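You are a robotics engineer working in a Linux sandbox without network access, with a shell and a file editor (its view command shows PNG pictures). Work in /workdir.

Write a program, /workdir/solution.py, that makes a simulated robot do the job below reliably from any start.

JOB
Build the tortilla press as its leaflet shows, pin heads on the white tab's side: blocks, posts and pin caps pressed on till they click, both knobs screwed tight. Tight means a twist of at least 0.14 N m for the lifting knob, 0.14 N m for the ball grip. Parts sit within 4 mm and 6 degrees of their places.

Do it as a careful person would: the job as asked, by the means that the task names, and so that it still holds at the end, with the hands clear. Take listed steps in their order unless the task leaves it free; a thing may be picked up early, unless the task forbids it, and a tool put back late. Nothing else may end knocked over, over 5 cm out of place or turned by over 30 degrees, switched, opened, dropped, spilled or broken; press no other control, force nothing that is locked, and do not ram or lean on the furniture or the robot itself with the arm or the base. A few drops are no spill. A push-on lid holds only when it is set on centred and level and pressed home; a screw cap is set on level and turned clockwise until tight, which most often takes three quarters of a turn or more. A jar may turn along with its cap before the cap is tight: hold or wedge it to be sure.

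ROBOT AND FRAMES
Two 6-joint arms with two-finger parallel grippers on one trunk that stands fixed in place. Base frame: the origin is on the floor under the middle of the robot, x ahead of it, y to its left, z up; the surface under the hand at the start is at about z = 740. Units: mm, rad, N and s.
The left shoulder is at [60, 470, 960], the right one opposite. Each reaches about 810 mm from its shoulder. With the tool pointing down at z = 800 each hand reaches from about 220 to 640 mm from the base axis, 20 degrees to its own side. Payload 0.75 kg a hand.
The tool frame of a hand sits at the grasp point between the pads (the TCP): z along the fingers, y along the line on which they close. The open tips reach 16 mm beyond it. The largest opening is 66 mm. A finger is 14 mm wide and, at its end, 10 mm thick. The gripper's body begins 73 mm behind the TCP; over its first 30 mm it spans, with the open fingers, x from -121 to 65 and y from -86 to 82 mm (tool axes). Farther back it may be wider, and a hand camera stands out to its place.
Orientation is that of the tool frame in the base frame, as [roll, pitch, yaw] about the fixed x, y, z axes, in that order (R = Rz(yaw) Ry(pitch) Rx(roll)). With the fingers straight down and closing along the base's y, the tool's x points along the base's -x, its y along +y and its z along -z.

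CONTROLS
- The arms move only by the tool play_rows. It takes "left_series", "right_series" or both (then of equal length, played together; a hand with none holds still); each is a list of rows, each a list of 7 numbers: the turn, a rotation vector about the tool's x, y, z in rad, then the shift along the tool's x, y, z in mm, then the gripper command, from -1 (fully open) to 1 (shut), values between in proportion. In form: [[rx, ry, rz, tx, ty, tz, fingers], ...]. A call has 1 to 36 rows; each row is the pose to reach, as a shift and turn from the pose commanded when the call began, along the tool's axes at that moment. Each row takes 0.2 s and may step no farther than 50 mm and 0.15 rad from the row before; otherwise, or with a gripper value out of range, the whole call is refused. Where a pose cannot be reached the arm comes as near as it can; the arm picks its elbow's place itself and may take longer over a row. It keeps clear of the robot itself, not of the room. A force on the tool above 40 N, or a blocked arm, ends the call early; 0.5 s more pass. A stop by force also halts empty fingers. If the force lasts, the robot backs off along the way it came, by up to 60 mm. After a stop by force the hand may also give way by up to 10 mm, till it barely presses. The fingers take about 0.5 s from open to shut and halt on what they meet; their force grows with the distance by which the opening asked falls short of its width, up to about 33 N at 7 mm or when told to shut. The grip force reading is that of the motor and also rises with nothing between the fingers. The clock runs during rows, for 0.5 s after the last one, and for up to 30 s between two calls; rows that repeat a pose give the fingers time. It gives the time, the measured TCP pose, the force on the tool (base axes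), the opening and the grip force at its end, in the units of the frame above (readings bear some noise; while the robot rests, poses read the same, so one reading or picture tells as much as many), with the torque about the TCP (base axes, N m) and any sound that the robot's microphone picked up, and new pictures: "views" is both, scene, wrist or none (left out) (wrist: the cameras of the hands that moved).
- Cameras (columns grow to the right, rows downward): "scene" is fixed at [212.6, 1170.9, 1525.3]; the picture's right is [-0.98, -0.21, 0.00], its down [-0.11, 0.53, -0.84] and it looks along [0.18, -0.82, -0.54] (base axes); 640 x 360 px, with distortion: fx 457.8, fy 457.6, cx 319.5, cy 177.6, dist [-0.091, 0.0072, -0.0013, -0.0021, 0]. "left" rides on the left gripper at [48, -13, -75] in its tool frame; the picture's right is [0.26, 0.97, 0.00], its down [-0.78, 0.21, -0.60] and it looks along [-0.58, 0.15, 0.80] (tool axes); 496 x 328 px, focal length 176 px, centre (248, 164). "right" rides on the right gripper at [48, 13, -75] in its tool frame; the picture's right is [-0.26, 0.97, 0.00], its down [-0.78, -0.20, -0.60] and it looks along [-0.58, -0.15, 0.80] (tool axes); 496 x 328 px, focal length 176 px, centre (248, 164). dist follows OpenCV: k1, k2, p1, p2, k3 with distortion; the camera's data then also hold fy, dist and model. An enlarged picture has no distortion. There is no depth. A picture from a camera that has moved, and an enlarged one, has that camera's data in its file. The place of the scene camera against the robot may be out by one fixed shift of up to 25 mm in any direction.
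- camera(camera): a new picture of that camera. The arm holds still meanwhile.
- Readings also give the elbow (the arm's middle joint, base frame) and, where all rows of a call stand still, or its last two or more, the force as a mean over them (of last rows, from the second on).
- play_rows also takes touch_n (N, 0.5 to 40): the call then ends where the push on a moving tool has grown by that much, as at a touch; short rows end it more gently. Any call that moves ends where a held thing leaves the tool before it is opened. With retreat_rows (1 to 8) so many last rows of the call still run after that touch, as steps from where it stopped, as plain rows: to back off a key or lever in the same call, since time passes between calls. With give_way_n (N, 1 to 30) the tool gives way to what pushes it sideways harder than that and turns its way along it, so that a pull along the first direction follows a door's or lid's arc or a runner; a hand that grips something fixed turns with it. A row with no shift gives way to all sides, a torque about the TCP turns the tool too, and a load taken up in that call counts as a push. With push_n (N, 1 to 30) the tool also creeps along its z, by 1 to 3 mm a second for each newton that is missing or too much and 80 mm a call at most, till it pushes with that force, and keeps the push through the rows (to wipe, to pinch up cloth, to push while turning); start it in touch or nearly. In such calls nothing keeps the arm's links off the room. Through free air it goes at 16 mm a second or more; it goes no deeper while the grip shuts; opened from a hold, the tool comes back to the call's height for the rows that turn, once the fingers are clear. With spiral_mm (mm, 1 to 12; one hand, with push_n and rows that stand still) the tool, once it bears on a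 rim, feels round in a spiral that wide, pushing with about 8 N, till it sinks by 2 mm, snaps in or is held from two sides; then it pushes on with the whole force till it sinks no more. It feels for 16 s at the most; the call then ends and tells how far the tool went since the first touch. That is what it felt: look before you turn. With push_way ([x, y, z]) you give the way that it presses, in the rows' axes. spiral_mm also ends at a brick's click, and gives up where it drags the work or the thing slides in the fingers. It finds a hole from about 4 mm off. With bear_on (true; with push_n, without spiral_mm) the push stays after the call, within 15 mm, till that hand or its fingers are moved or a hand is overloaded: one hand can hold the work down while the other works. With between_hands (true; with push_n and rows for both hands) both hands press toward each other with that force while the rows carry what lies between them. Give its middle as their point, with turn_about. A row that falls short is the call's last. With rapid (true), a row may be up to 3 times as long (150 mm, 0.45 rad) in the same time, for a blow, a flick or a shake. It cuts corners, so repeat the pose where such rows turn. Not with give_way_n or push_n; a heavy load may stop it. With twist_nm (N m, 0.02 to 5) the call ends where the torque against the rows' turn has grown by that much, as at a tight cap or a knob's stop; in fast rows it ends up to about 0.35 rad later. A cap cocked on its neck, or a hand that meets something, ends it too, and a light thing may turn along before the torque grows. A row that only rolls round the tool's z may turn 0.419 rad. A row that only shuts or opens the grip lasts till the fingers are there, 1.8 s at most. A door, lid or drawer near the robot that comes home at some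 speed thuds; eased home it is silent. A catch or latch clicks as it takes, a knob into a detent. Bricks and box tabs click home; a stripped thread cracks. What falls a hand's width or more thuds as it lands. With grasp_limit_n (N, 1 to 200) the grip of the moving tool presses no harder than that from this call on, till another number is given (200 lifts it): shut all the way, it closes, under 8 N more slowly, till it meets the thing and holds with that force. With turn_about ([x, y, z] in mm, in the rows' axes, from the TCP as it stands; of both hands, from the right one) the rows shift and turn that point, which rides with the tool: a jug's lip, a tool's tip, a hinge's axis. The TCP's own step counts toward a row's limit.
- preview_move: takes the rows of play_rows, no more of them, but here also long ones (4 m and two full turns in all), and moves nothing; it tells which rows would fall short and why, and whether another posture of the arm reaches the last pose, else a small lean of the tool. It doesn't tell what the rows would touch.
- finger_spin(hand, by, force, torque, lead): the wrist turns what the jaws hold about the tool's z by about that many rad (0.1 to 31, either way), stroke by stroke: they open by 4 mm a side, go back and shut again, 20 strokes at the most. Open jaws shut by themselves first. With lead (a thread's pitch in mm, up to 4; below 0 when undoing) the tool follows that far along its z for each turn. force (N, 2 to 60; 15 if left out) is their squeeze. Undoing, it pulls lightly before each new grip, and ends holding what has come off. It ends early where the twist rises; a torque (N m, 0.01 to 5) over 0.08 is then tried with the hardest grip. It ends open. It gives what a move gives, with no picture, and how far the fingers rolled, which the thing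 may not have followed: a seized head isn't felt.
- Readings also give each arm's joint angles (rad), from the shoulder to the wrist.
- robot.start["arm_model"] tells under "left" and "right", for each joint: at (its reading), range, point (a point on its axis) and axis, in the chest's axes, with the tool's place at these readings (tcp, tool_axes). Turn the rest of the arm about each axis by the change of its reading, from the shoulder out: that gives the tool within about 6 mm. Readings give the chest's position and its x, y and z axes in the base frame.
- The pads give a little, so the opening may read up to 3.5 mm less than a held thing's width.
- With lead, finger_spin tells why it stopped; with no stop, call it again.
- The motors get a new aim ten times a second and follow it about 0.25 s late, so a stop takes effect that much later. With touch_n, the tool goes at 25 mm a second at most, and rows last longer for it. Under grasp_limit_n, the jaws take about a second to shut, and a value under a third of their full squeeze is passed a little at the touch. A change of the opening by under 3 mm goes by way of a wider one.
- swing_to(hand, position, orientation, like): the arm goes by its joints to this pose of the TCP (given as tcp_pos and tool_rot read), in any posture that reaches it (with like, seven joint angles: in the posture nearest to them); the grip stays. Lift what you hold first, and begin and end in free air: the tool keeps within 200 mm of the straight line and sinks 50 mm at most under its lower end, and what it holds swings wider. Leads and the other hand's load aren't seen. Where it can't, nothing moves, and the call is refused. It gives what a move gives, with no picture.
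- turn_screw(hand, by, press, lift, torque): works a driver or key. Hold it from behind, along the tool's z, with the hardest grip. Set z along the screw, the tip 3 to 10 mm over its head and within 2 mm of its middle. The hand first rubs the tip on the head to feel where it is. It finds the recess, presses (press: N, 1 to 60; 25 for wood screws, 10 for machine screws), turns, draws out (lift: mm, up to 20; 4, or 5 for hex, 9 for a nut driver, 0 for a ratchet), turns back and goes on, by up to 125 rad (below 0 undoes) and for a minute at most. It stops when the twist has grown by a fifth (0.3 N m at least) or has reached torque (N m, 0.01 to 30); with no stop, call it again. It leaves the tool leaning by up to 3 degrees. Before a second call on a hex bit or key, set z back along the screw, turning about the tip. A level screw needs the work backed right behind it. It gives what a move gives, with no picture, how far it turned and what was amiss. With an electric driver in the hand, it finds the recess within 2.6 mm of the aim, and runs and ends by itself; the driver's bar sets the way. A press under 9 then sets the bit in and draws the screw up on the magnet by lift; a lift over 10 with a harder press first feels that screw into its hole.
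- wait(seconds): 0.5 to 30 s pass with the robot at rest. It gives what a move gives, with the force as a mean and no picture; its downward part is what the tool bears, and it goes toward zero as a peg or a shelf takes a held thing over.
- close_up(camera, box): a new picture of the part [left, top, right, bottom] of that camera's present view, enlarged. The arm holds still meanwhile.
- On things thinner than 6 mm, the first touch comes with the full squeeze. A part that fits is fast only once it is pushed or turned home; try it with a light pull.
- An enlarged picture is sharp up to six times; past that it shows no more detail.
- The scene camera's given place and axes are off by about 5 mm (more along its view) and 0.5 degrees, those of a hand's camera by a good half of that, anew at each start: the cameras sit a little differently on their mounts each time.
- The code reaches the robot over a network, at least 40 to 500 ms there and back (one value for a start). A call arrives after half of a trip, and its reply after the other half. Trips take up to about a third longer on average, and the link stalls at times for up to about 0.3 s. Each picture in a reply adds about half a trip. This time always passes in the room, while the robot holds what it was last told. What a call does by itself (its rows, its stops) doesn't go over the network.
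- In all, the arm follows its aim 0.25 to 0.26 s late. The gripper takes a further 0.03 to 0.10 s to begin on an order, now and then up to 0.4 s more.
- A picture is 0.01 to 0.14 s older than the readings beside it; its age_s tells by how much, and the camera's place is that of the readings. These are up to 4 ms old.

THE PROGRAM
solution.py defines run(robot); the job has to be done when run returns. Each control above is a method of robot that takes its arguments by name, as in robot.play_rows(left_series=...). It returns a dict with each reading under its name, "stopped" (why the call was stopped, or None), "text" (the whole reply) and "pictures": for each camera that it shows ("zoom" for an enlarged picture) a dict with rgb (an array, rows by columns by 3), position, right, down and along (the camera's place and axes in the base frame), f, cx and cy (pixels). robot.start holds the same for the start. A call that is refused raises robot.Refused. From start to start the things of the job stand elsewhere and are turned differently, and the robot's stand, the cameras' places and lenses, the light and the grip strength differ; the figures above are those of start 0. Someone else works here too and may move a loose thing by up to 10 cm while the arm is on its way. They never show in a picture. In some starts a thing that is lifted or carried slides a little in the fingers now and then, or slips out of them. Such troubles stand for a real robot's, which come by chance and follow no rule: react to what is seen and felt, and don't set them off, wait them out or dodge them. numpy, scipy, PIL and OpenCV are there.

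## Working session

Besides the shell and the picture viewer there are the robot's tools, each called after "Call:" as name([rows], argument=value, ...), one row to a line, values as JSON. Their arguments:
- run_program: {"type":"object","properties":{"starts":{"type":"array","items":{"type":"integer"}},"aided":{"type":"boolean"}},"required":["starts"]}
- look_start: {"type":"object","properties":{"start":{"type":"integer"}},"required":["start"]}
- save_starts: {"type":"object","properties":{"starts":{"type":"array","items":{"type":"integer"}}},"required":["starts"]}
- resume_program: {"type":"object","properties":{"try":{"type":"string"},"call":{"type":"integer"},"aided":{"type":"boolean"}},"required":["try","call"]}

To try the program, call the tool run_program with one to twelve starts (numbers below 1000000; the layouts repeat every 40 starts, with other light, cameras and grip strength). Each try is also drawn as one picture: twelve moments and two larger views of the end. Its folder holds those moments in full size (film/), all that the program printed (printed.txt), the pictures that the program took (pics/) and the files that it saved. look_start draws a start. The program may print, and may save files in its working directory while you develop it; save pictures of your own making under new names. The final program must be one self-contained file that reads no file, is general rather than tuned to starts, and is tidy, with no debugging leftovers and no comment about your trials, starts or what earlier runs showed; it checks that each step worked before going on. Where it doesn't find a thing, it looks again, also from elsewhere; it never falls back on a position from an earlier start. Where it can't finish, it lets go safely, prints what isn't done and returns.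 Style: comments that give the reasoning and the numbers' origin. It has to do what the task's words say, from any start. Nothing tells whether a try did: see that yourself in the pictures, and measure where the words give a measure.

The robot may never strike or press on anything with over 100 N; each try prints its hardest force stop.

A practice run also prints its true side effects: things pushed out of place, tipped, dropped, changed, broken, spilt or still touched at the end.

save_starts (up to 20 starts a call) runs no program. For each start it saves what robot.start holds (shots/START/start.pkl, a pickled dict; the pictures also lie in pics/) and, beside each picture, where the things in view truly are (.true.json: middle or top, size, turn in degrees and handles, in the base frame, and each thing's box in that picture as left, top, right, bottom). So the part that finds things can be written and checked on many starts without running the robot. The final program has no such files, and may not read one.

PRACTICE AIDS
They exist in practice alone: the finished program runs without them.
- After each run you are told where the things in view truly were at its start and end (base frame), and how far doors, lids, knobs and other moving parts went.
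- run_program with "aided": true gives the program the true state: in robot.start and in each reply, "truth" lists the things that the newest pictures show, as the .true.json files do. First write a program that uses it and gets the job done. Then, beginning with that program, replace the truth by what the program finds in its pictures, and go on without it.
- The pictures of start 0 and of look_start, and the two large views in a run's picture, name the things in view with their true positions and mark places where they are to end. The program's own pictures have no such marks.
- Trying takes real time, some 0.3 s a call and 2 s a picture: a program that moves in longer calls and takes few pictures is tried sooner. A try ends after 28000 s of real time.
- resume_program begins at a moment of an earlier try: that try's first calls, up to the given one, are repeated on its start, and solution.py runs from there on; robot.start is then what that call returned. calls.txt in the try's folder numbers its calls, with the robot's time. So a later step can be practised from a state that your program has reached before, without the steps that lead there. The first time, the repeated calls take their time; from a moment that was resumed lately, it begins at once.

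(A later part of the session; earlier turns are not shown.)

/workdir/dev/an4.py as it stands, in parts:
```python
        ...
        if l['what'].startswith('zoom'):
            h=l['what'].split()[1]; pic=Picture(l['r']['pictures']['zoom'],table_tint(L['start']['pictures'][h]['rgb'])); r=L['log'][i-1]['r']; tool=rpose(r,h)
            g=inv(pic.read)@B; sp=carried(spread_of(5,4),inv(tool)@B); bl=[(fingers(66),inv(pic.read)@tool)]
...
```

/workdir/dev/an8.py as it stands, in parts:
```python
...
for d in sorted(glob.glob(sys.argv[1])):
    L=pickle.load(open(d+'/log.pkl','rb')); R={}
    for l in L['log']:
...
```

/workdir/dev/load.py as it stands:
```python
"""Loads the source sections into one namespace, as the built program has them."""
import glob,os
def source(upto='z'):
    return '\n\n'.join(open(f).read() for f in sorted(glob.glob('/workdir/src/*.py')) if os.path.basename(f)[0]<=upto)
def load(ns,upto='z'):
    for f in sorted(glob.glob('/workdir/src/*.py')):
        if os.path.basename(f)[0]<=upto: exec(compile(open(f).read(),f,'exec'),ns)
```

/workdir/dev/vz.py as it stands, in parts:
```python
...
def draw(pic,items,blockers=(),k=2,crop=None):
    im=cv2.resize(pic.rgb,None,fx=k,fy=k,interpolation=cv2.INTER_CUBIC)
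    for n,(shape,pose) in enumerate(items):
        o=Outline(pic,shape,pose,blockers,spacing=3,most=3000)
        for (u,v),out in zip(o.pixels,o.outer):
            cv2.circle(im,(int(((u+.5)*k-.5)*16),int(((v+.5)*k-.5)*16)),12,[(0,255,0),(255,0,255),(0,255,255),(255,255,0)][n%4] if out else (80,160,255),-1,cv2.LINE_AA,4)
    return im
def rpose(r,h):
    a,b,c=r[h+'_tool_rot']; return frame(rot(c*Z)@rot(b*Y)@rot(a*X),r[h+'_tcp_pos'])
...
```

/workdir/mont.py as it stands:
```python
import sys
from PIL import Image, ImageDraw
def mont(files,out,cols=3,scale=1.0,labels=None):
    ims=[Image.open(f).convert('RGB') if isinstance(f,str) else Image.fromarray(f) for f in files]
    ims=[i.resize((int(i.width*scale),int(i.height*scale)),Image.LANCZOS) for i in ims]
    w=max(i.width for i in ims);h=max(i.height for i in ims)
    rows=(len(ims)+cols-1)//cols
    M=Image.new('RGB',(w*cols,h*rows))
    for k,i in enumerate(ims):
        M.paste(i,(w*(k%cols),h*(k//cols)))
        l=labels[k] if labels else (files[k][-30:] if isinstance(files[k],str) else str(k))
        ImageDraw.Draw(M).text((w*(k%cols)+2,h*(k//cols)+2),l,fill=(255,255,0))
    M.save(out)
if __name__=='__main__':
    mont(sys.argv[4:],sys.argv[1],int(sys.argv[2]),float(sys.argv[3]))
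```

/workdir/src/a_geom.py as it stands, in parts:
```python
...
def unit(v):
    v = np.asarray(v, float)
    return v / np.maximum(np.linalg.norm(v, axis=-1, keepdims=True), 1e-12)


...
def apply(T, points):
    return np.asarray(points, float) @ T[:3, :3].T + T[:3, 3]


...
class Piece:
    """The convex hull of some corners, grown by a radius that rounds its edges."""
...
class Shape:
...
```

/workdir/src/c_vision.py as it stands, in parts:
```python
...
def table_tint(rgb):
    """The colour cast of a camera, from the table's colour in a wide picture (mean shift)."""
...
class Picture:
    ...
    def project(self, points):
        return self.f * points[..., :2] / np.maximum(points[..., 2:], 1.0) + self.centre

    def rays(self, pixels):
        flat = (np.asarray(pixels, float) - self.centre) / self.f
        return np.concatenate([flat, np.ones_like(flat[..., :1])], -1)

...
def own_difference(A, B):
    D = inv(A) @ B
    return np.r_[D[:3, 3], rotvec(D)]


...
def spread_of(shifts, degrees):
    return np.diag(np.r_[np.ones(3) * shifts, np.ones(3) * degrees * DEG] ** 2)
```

View /workdir/v/a.png

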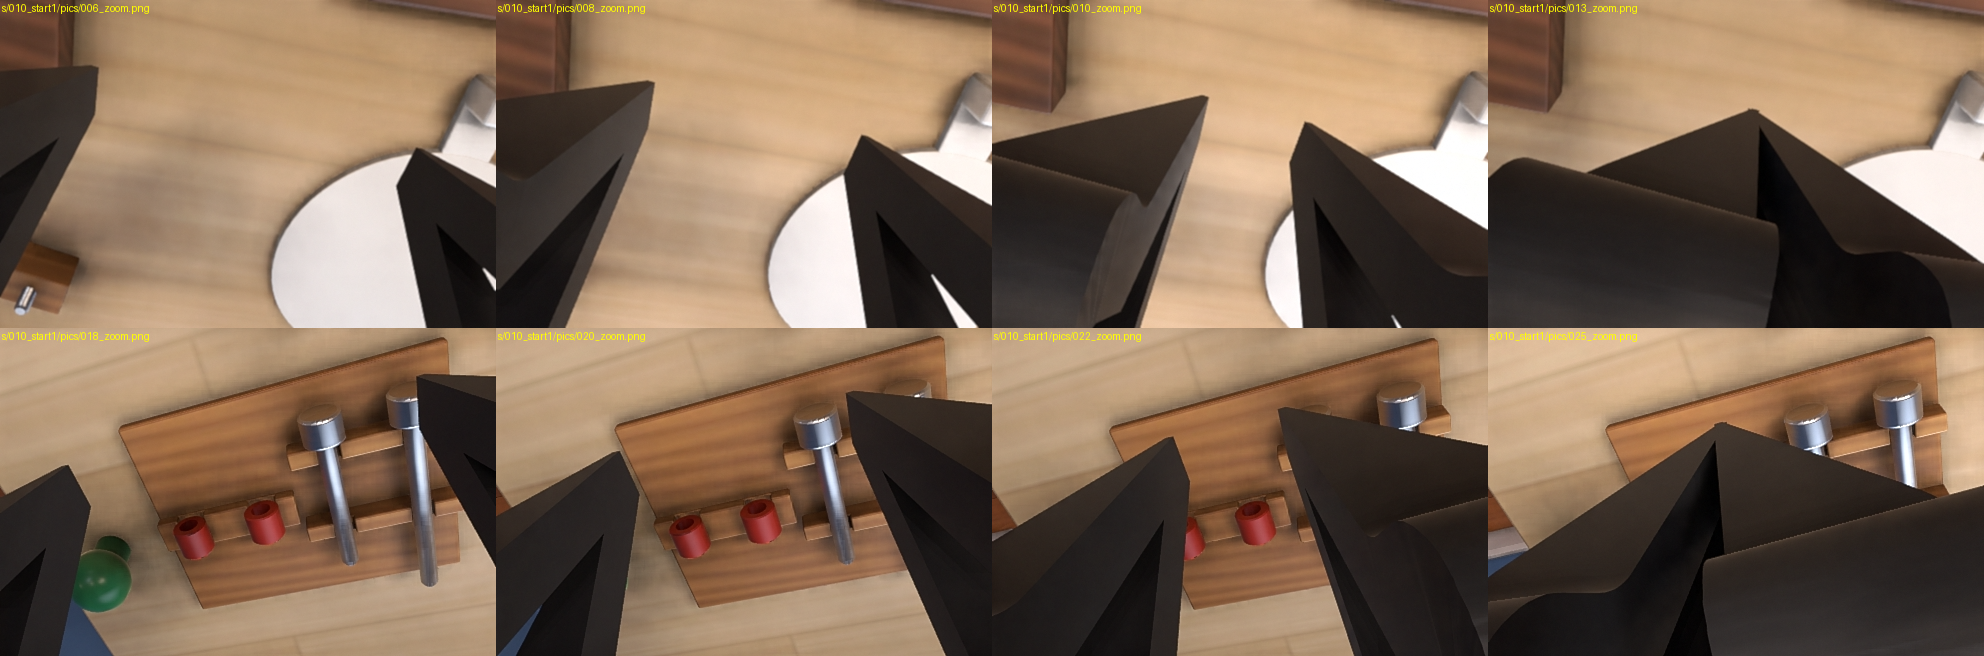

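View /workdir/v/b.png

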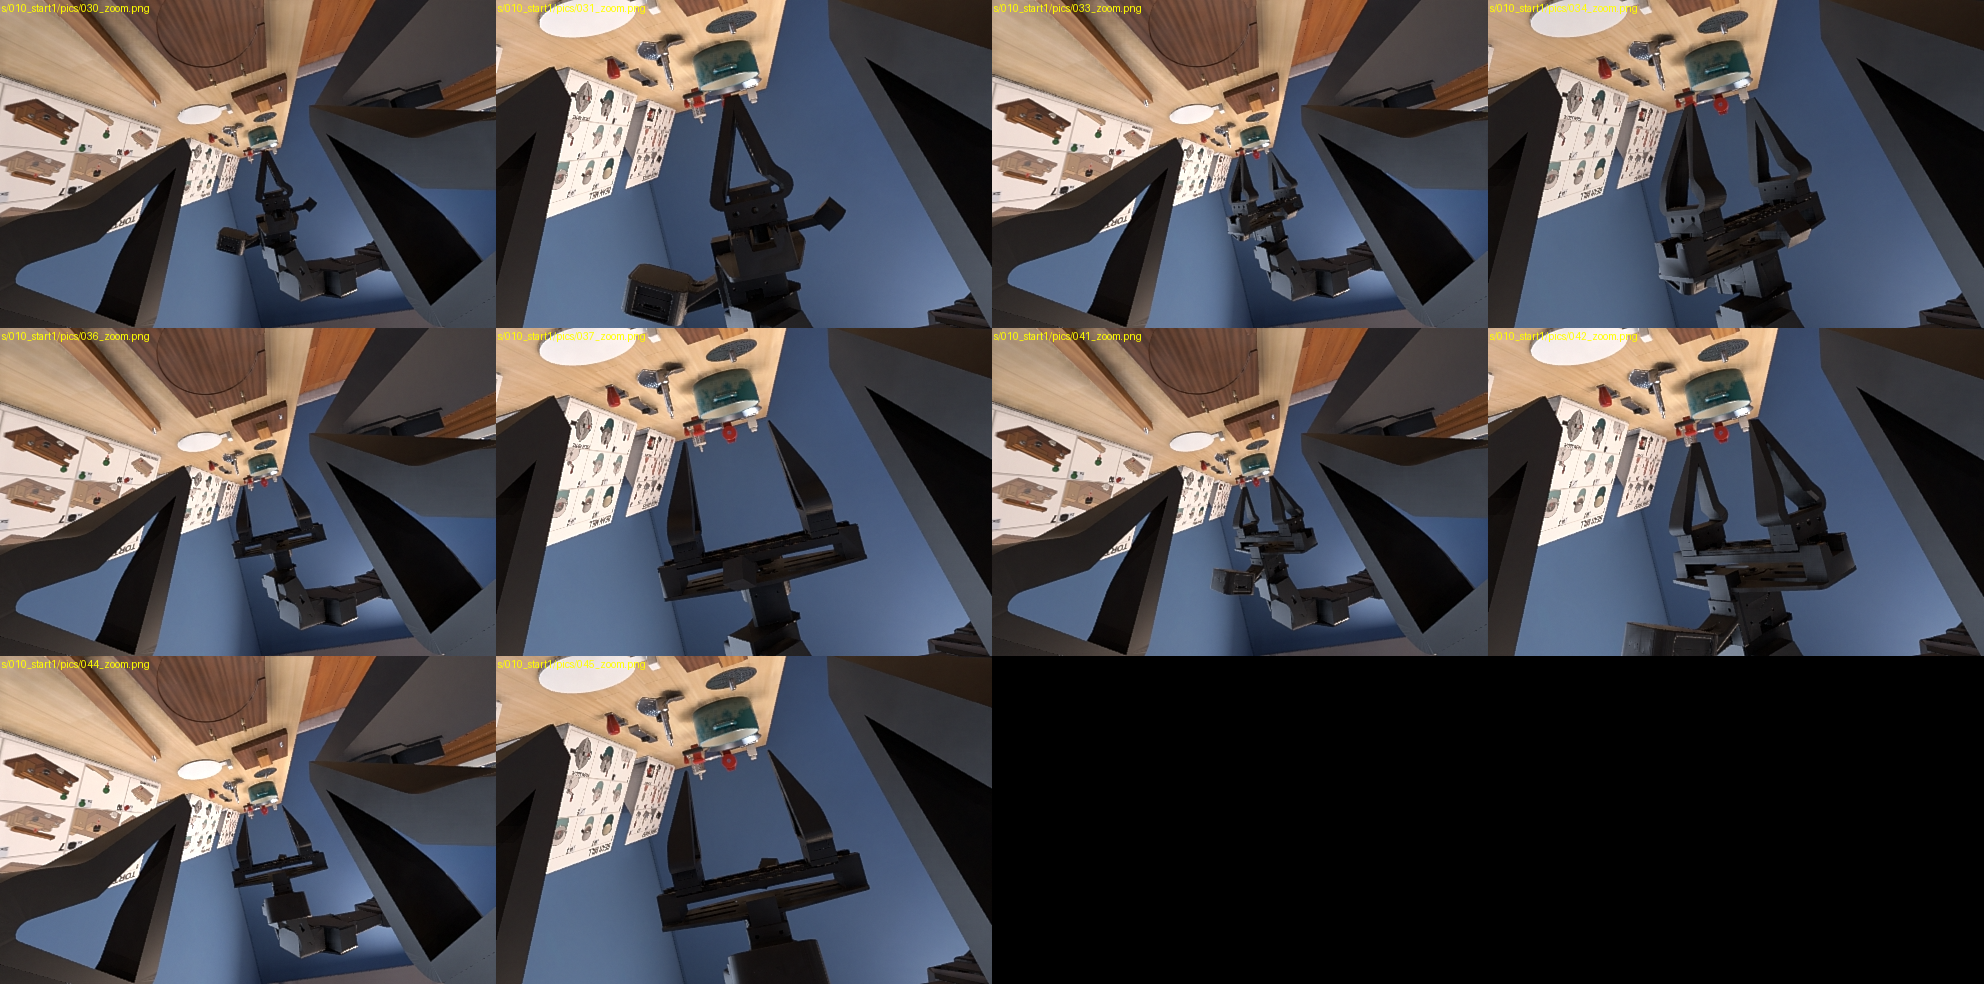

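```bash
cd /workdir; cat > dev/an9.py <<'E'
from vz import *
L=pickle.load(open(glob.glob('runs/010*')[0]+'/log.pkl','rb'))
zs=[(l,L['log'][i-1]['r']) for i,l in enumerate(L['log']) if l['what'].startswith('zoom')]
pics=[Picture(l['r']['pictures']['zoom']) for l,r in zs]
mt=inv(rpose(zs[0][1],'left'))@pics[0].read
def tri(px,s):
    A=np.zeros((3,3));b=np.zeros(3)
    for p,g,pic in zip(px,(66.1,43.1,20),pics):
        d=unit(mt[:3,:3]@pic.rays(p)); o=mt[:3,3]-s*g/2*Y; P=np.eye(3)-np.outer(d,d); A+=P;b+=P@o
    return np.linalg.solve(A,b)
for n,px,s in (('A',[(98,67),(159,82),(217,97)],-1),('B',[(95,113),(152,127)],-1),('apex',[(57,138),(128,153)],-1),('A',[(416,148),(366,135),(313,122)],1),('B',[(397,186),(349,174),(298,161)],1),('apex',[(437,224),(381,210),(323,197)],1)):
    print(n,s,tri(px,s))
# side views, resampled on the left tool's planes
out=[]
for i,plane in ((8,'xz'),(12,'yz')):
    pic=pics[i]; tool=rpose(zs[i][1],'left'); a,z=np.meshgrid(np.arange(-150,150,.4),np.arange(-230,40,.4))
    P=np.stack([a,0*a-20,z] if plane=='xz' else [0*a+10,a,z],-1); uv=pic.project(apply(inv(pic.read)@tool,P)).astype(np.float32)
    im=cv2.remap(pic.rgb,uv,None,cv2.INTER_CUBIC); im=(255*(im/255.)**.5).astype(np.uint8)
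    for v in range(-140,150,20): x=int((v+150)/.4); cv2.line(im,(x,0),(x,700),(255,255,0) if v else (255,0,0)); cv2.putText(im,str(v),(x+2,10),0,.4,(255,255,255))
    for v in range(-220,40,20): y=int((v+230)/.4); cv2.line(im,(0,y),(750,y),(255,255,0) if v else (255,0,0)); cv2.putText(im,str(v),(2,y-2),0,.4,(255,255,255))
    out.append(im)
mont(out,'v/a.png',2)
E
python3 dev/an9.py
```

```text
A -1 [ 8.31  1.74 16.28]
B -1 [-1.45  1.88 16.35]
apex -1 [ 3.08  0.23 -3.14]
A 1 [ 7.71  1.92 17.04]
B 1 [-1.41  1.61 15.94]
apex 1 [ 1.65  3.92 -0.81]
```

View /workdir/v/a.png

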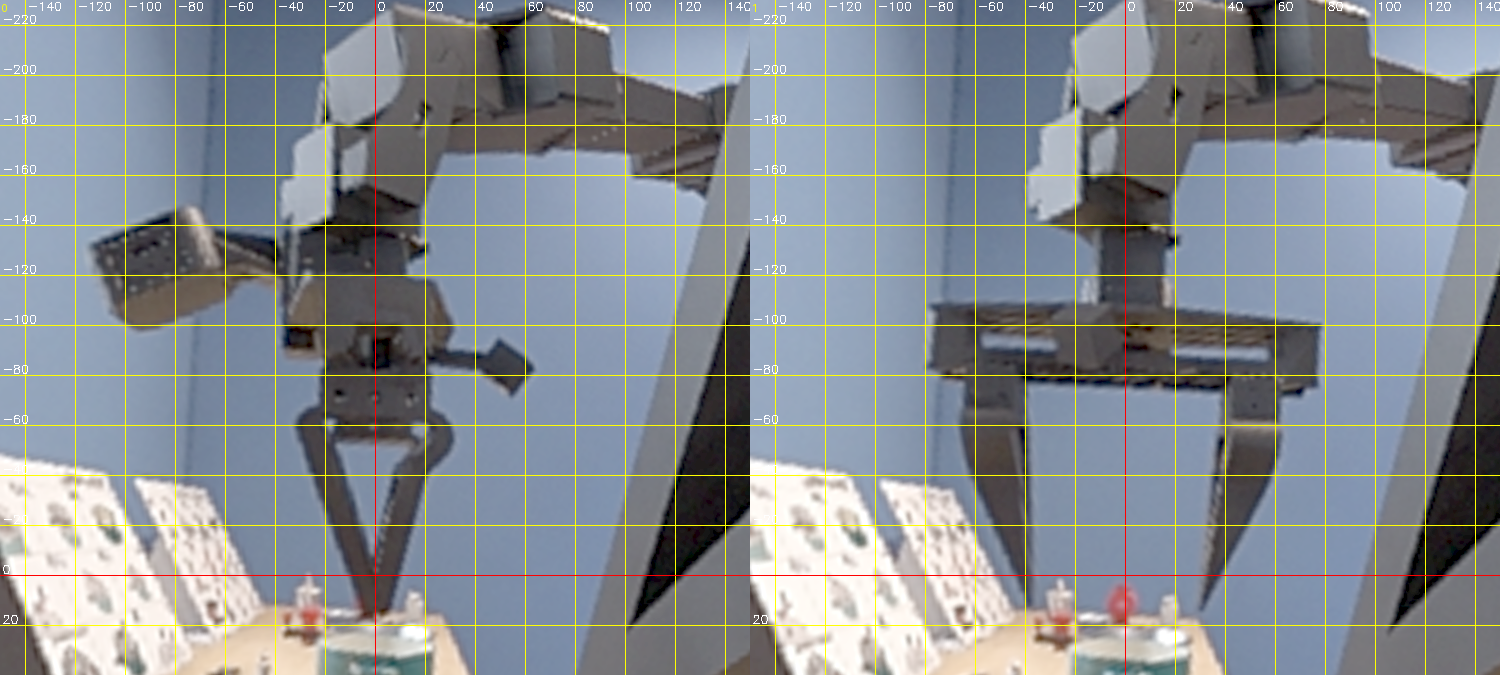

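```bash
cd /workdir; cat > dev/an10.py <<'E'
from vz import *
def fing(gap,xa=8,xb=-1.5,t=1.5,xc=19,xd=-13,yi=3.5,yo=19,zr=-20,xe=19):
    ps=[Piece([(xa,s*gap/2,16),(xb,s*gap/2,16),(xa,s*(gap/2+t),16),(xb,s*(gap/2+t),16),(xc,s*(gap/2+yi),zr),(xd,s*(gap/2+yi),zr),(xe,s*(gap/2+yo),zr),(xd,s*(gap/2+yo),zr)],colour='black',creases=False) for s in (1,-1)]
    return Shape(ps)
CUT=Shape([box((-60,30),(-90,90),(-60,-14))]); CUT.margin=0
if __name__=='__main__':
  L=pickle.load(open(glob.glob('runs/010*')[0]+'/log.pkl','rb'))
  zs=[(l,L['log'][i-1]['r']) for i,l in enumerate(L['log']) if l['what'].startswith('zoom')]
  ims=[]
  p0=dict(xa=8,xb=-1.5,t=1.5,xc=19,xd=-13,yi=3.5,yo=19,xe=19)
  from scipy.optimize import least_squares
  D=[]
  for i in (0,1,2,4,5,6):
    l,r=zs[i]; h=l['what'].split()[1]; pic=Picture(l['r']['pictures']['zoom'],table_tint(L['start']['pictures'][h]['rgb']))
    g=inv(pic.read)@rpose(r,h); gap=r[h+'_finger_gap']
    f=Fit([pic],fing(gap),g,spread_of(4,.3),[(CUT,g)]); print(own_difference(g,f.pose),f.support)
    ims.append(draw(pic,[(fing(gap),f.pose)],[(CUT,g)],k=1)); D.append((pic,gap,f.pose))
  mont(ims,'v/a.png',3,1.3)
E
python3 dev/an10.py
```

```text
[0. 0. 0. 0. 0. 0.] 0.0
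[0. 0. 0. 0. 0. 0.] 0.0
[0. 0. 0. 0. 0. 0.] 0.0
[0. 0. 0. 0. 0. 0.] 0.0
[0. 0. 0. 0. 0. 0.] 0.0
[0. 0. 0. 0. 0. 0.] 0.0
```

View /workdir/v/a.png

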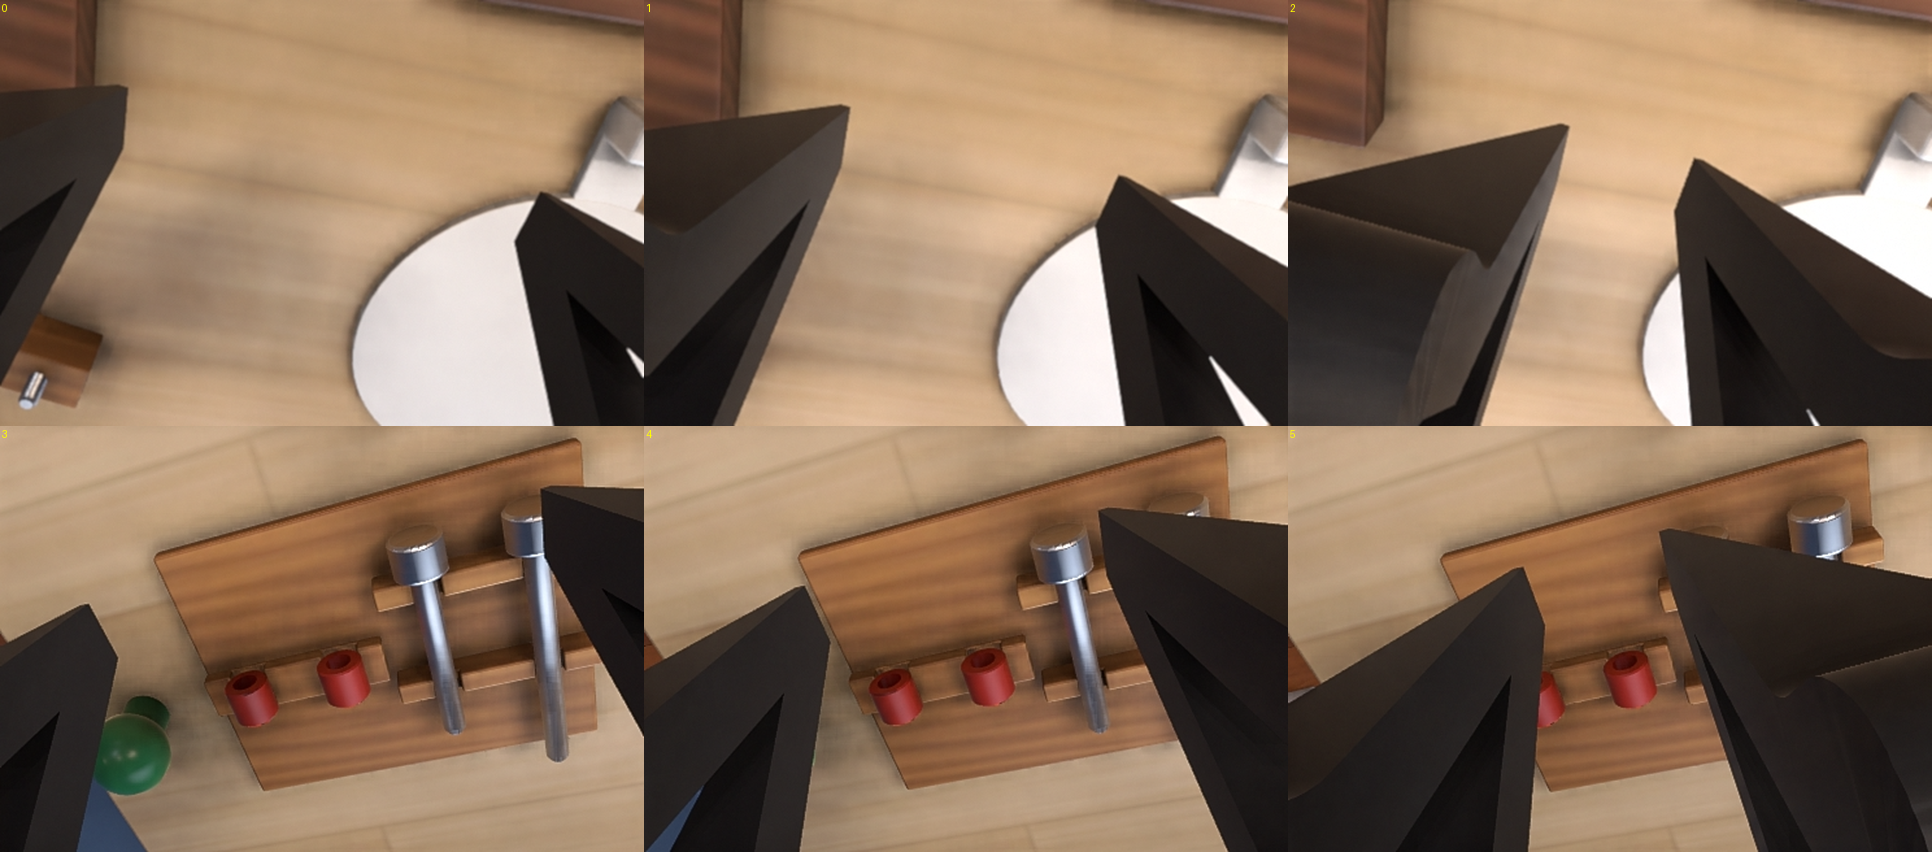

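```bash
cd /workdir; ls -la; ls src dev runs; wc -l src/* dev/*.py
```

```text
total 48
drwxr-xr-x  9 agent agent 4096 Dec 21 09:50 .
drwxr-xr-x 22 root  root  4096 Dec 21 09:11 ..
drwxr-xr-x  3 agent agent 4096 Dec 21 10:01 dev
-rw-r--r--  1 agent agent  430 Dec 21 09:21 layouts.py
-rw-r--r--  1 agent agent  773 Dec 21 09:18 mont.py
drwxr-xr-x  2 agent agent 4096 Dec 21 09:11 pics
drwxr-xr-x 14 agent agent 4096 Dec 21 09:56 runs
drwxr-xr-x 22 agent agent 4096 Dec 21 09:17 shots
-rw-r--r--  1 agent agent 1102 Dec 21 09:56 solution.py
drwxr-xr-x  2 agent agent 4096 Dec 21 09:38 src
drwxr-xr-x  3 agent agent 4096 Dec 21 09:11 start0
drwxr-xr-x  2 agent agent 4096 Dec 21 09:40 v
dev:
__pycache__
an1.py
an10.py
an2.py
an3.py
an4.py
an5.py
an6.py
an7.py
an8.py
an9.py
ex.py
load.py
vz.py

runs:
002_start1
003_start1
004_start1
005_start1
006_start1
007_start1
007_start2
007_start3
008_start1
008_start2
009_start1
010_start1

src:
a_geom.py
c_vision.py
  182 src/a_geom.py
  261 src/c_vision.py
   17 dev/an1.py
   18 dev/an10.py
   36 dev/an2.py
   27 dev/an3.py
   24 dev/an4.py
   23 dev/an5.py
   25 dev/an6.py
   11 dev/an7.py
   22 dev/an8.py
   22 dev/an9.py
   80 dev/ex.py
    7 dev/load.py
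   50 dev/vz.py
  805 total
```

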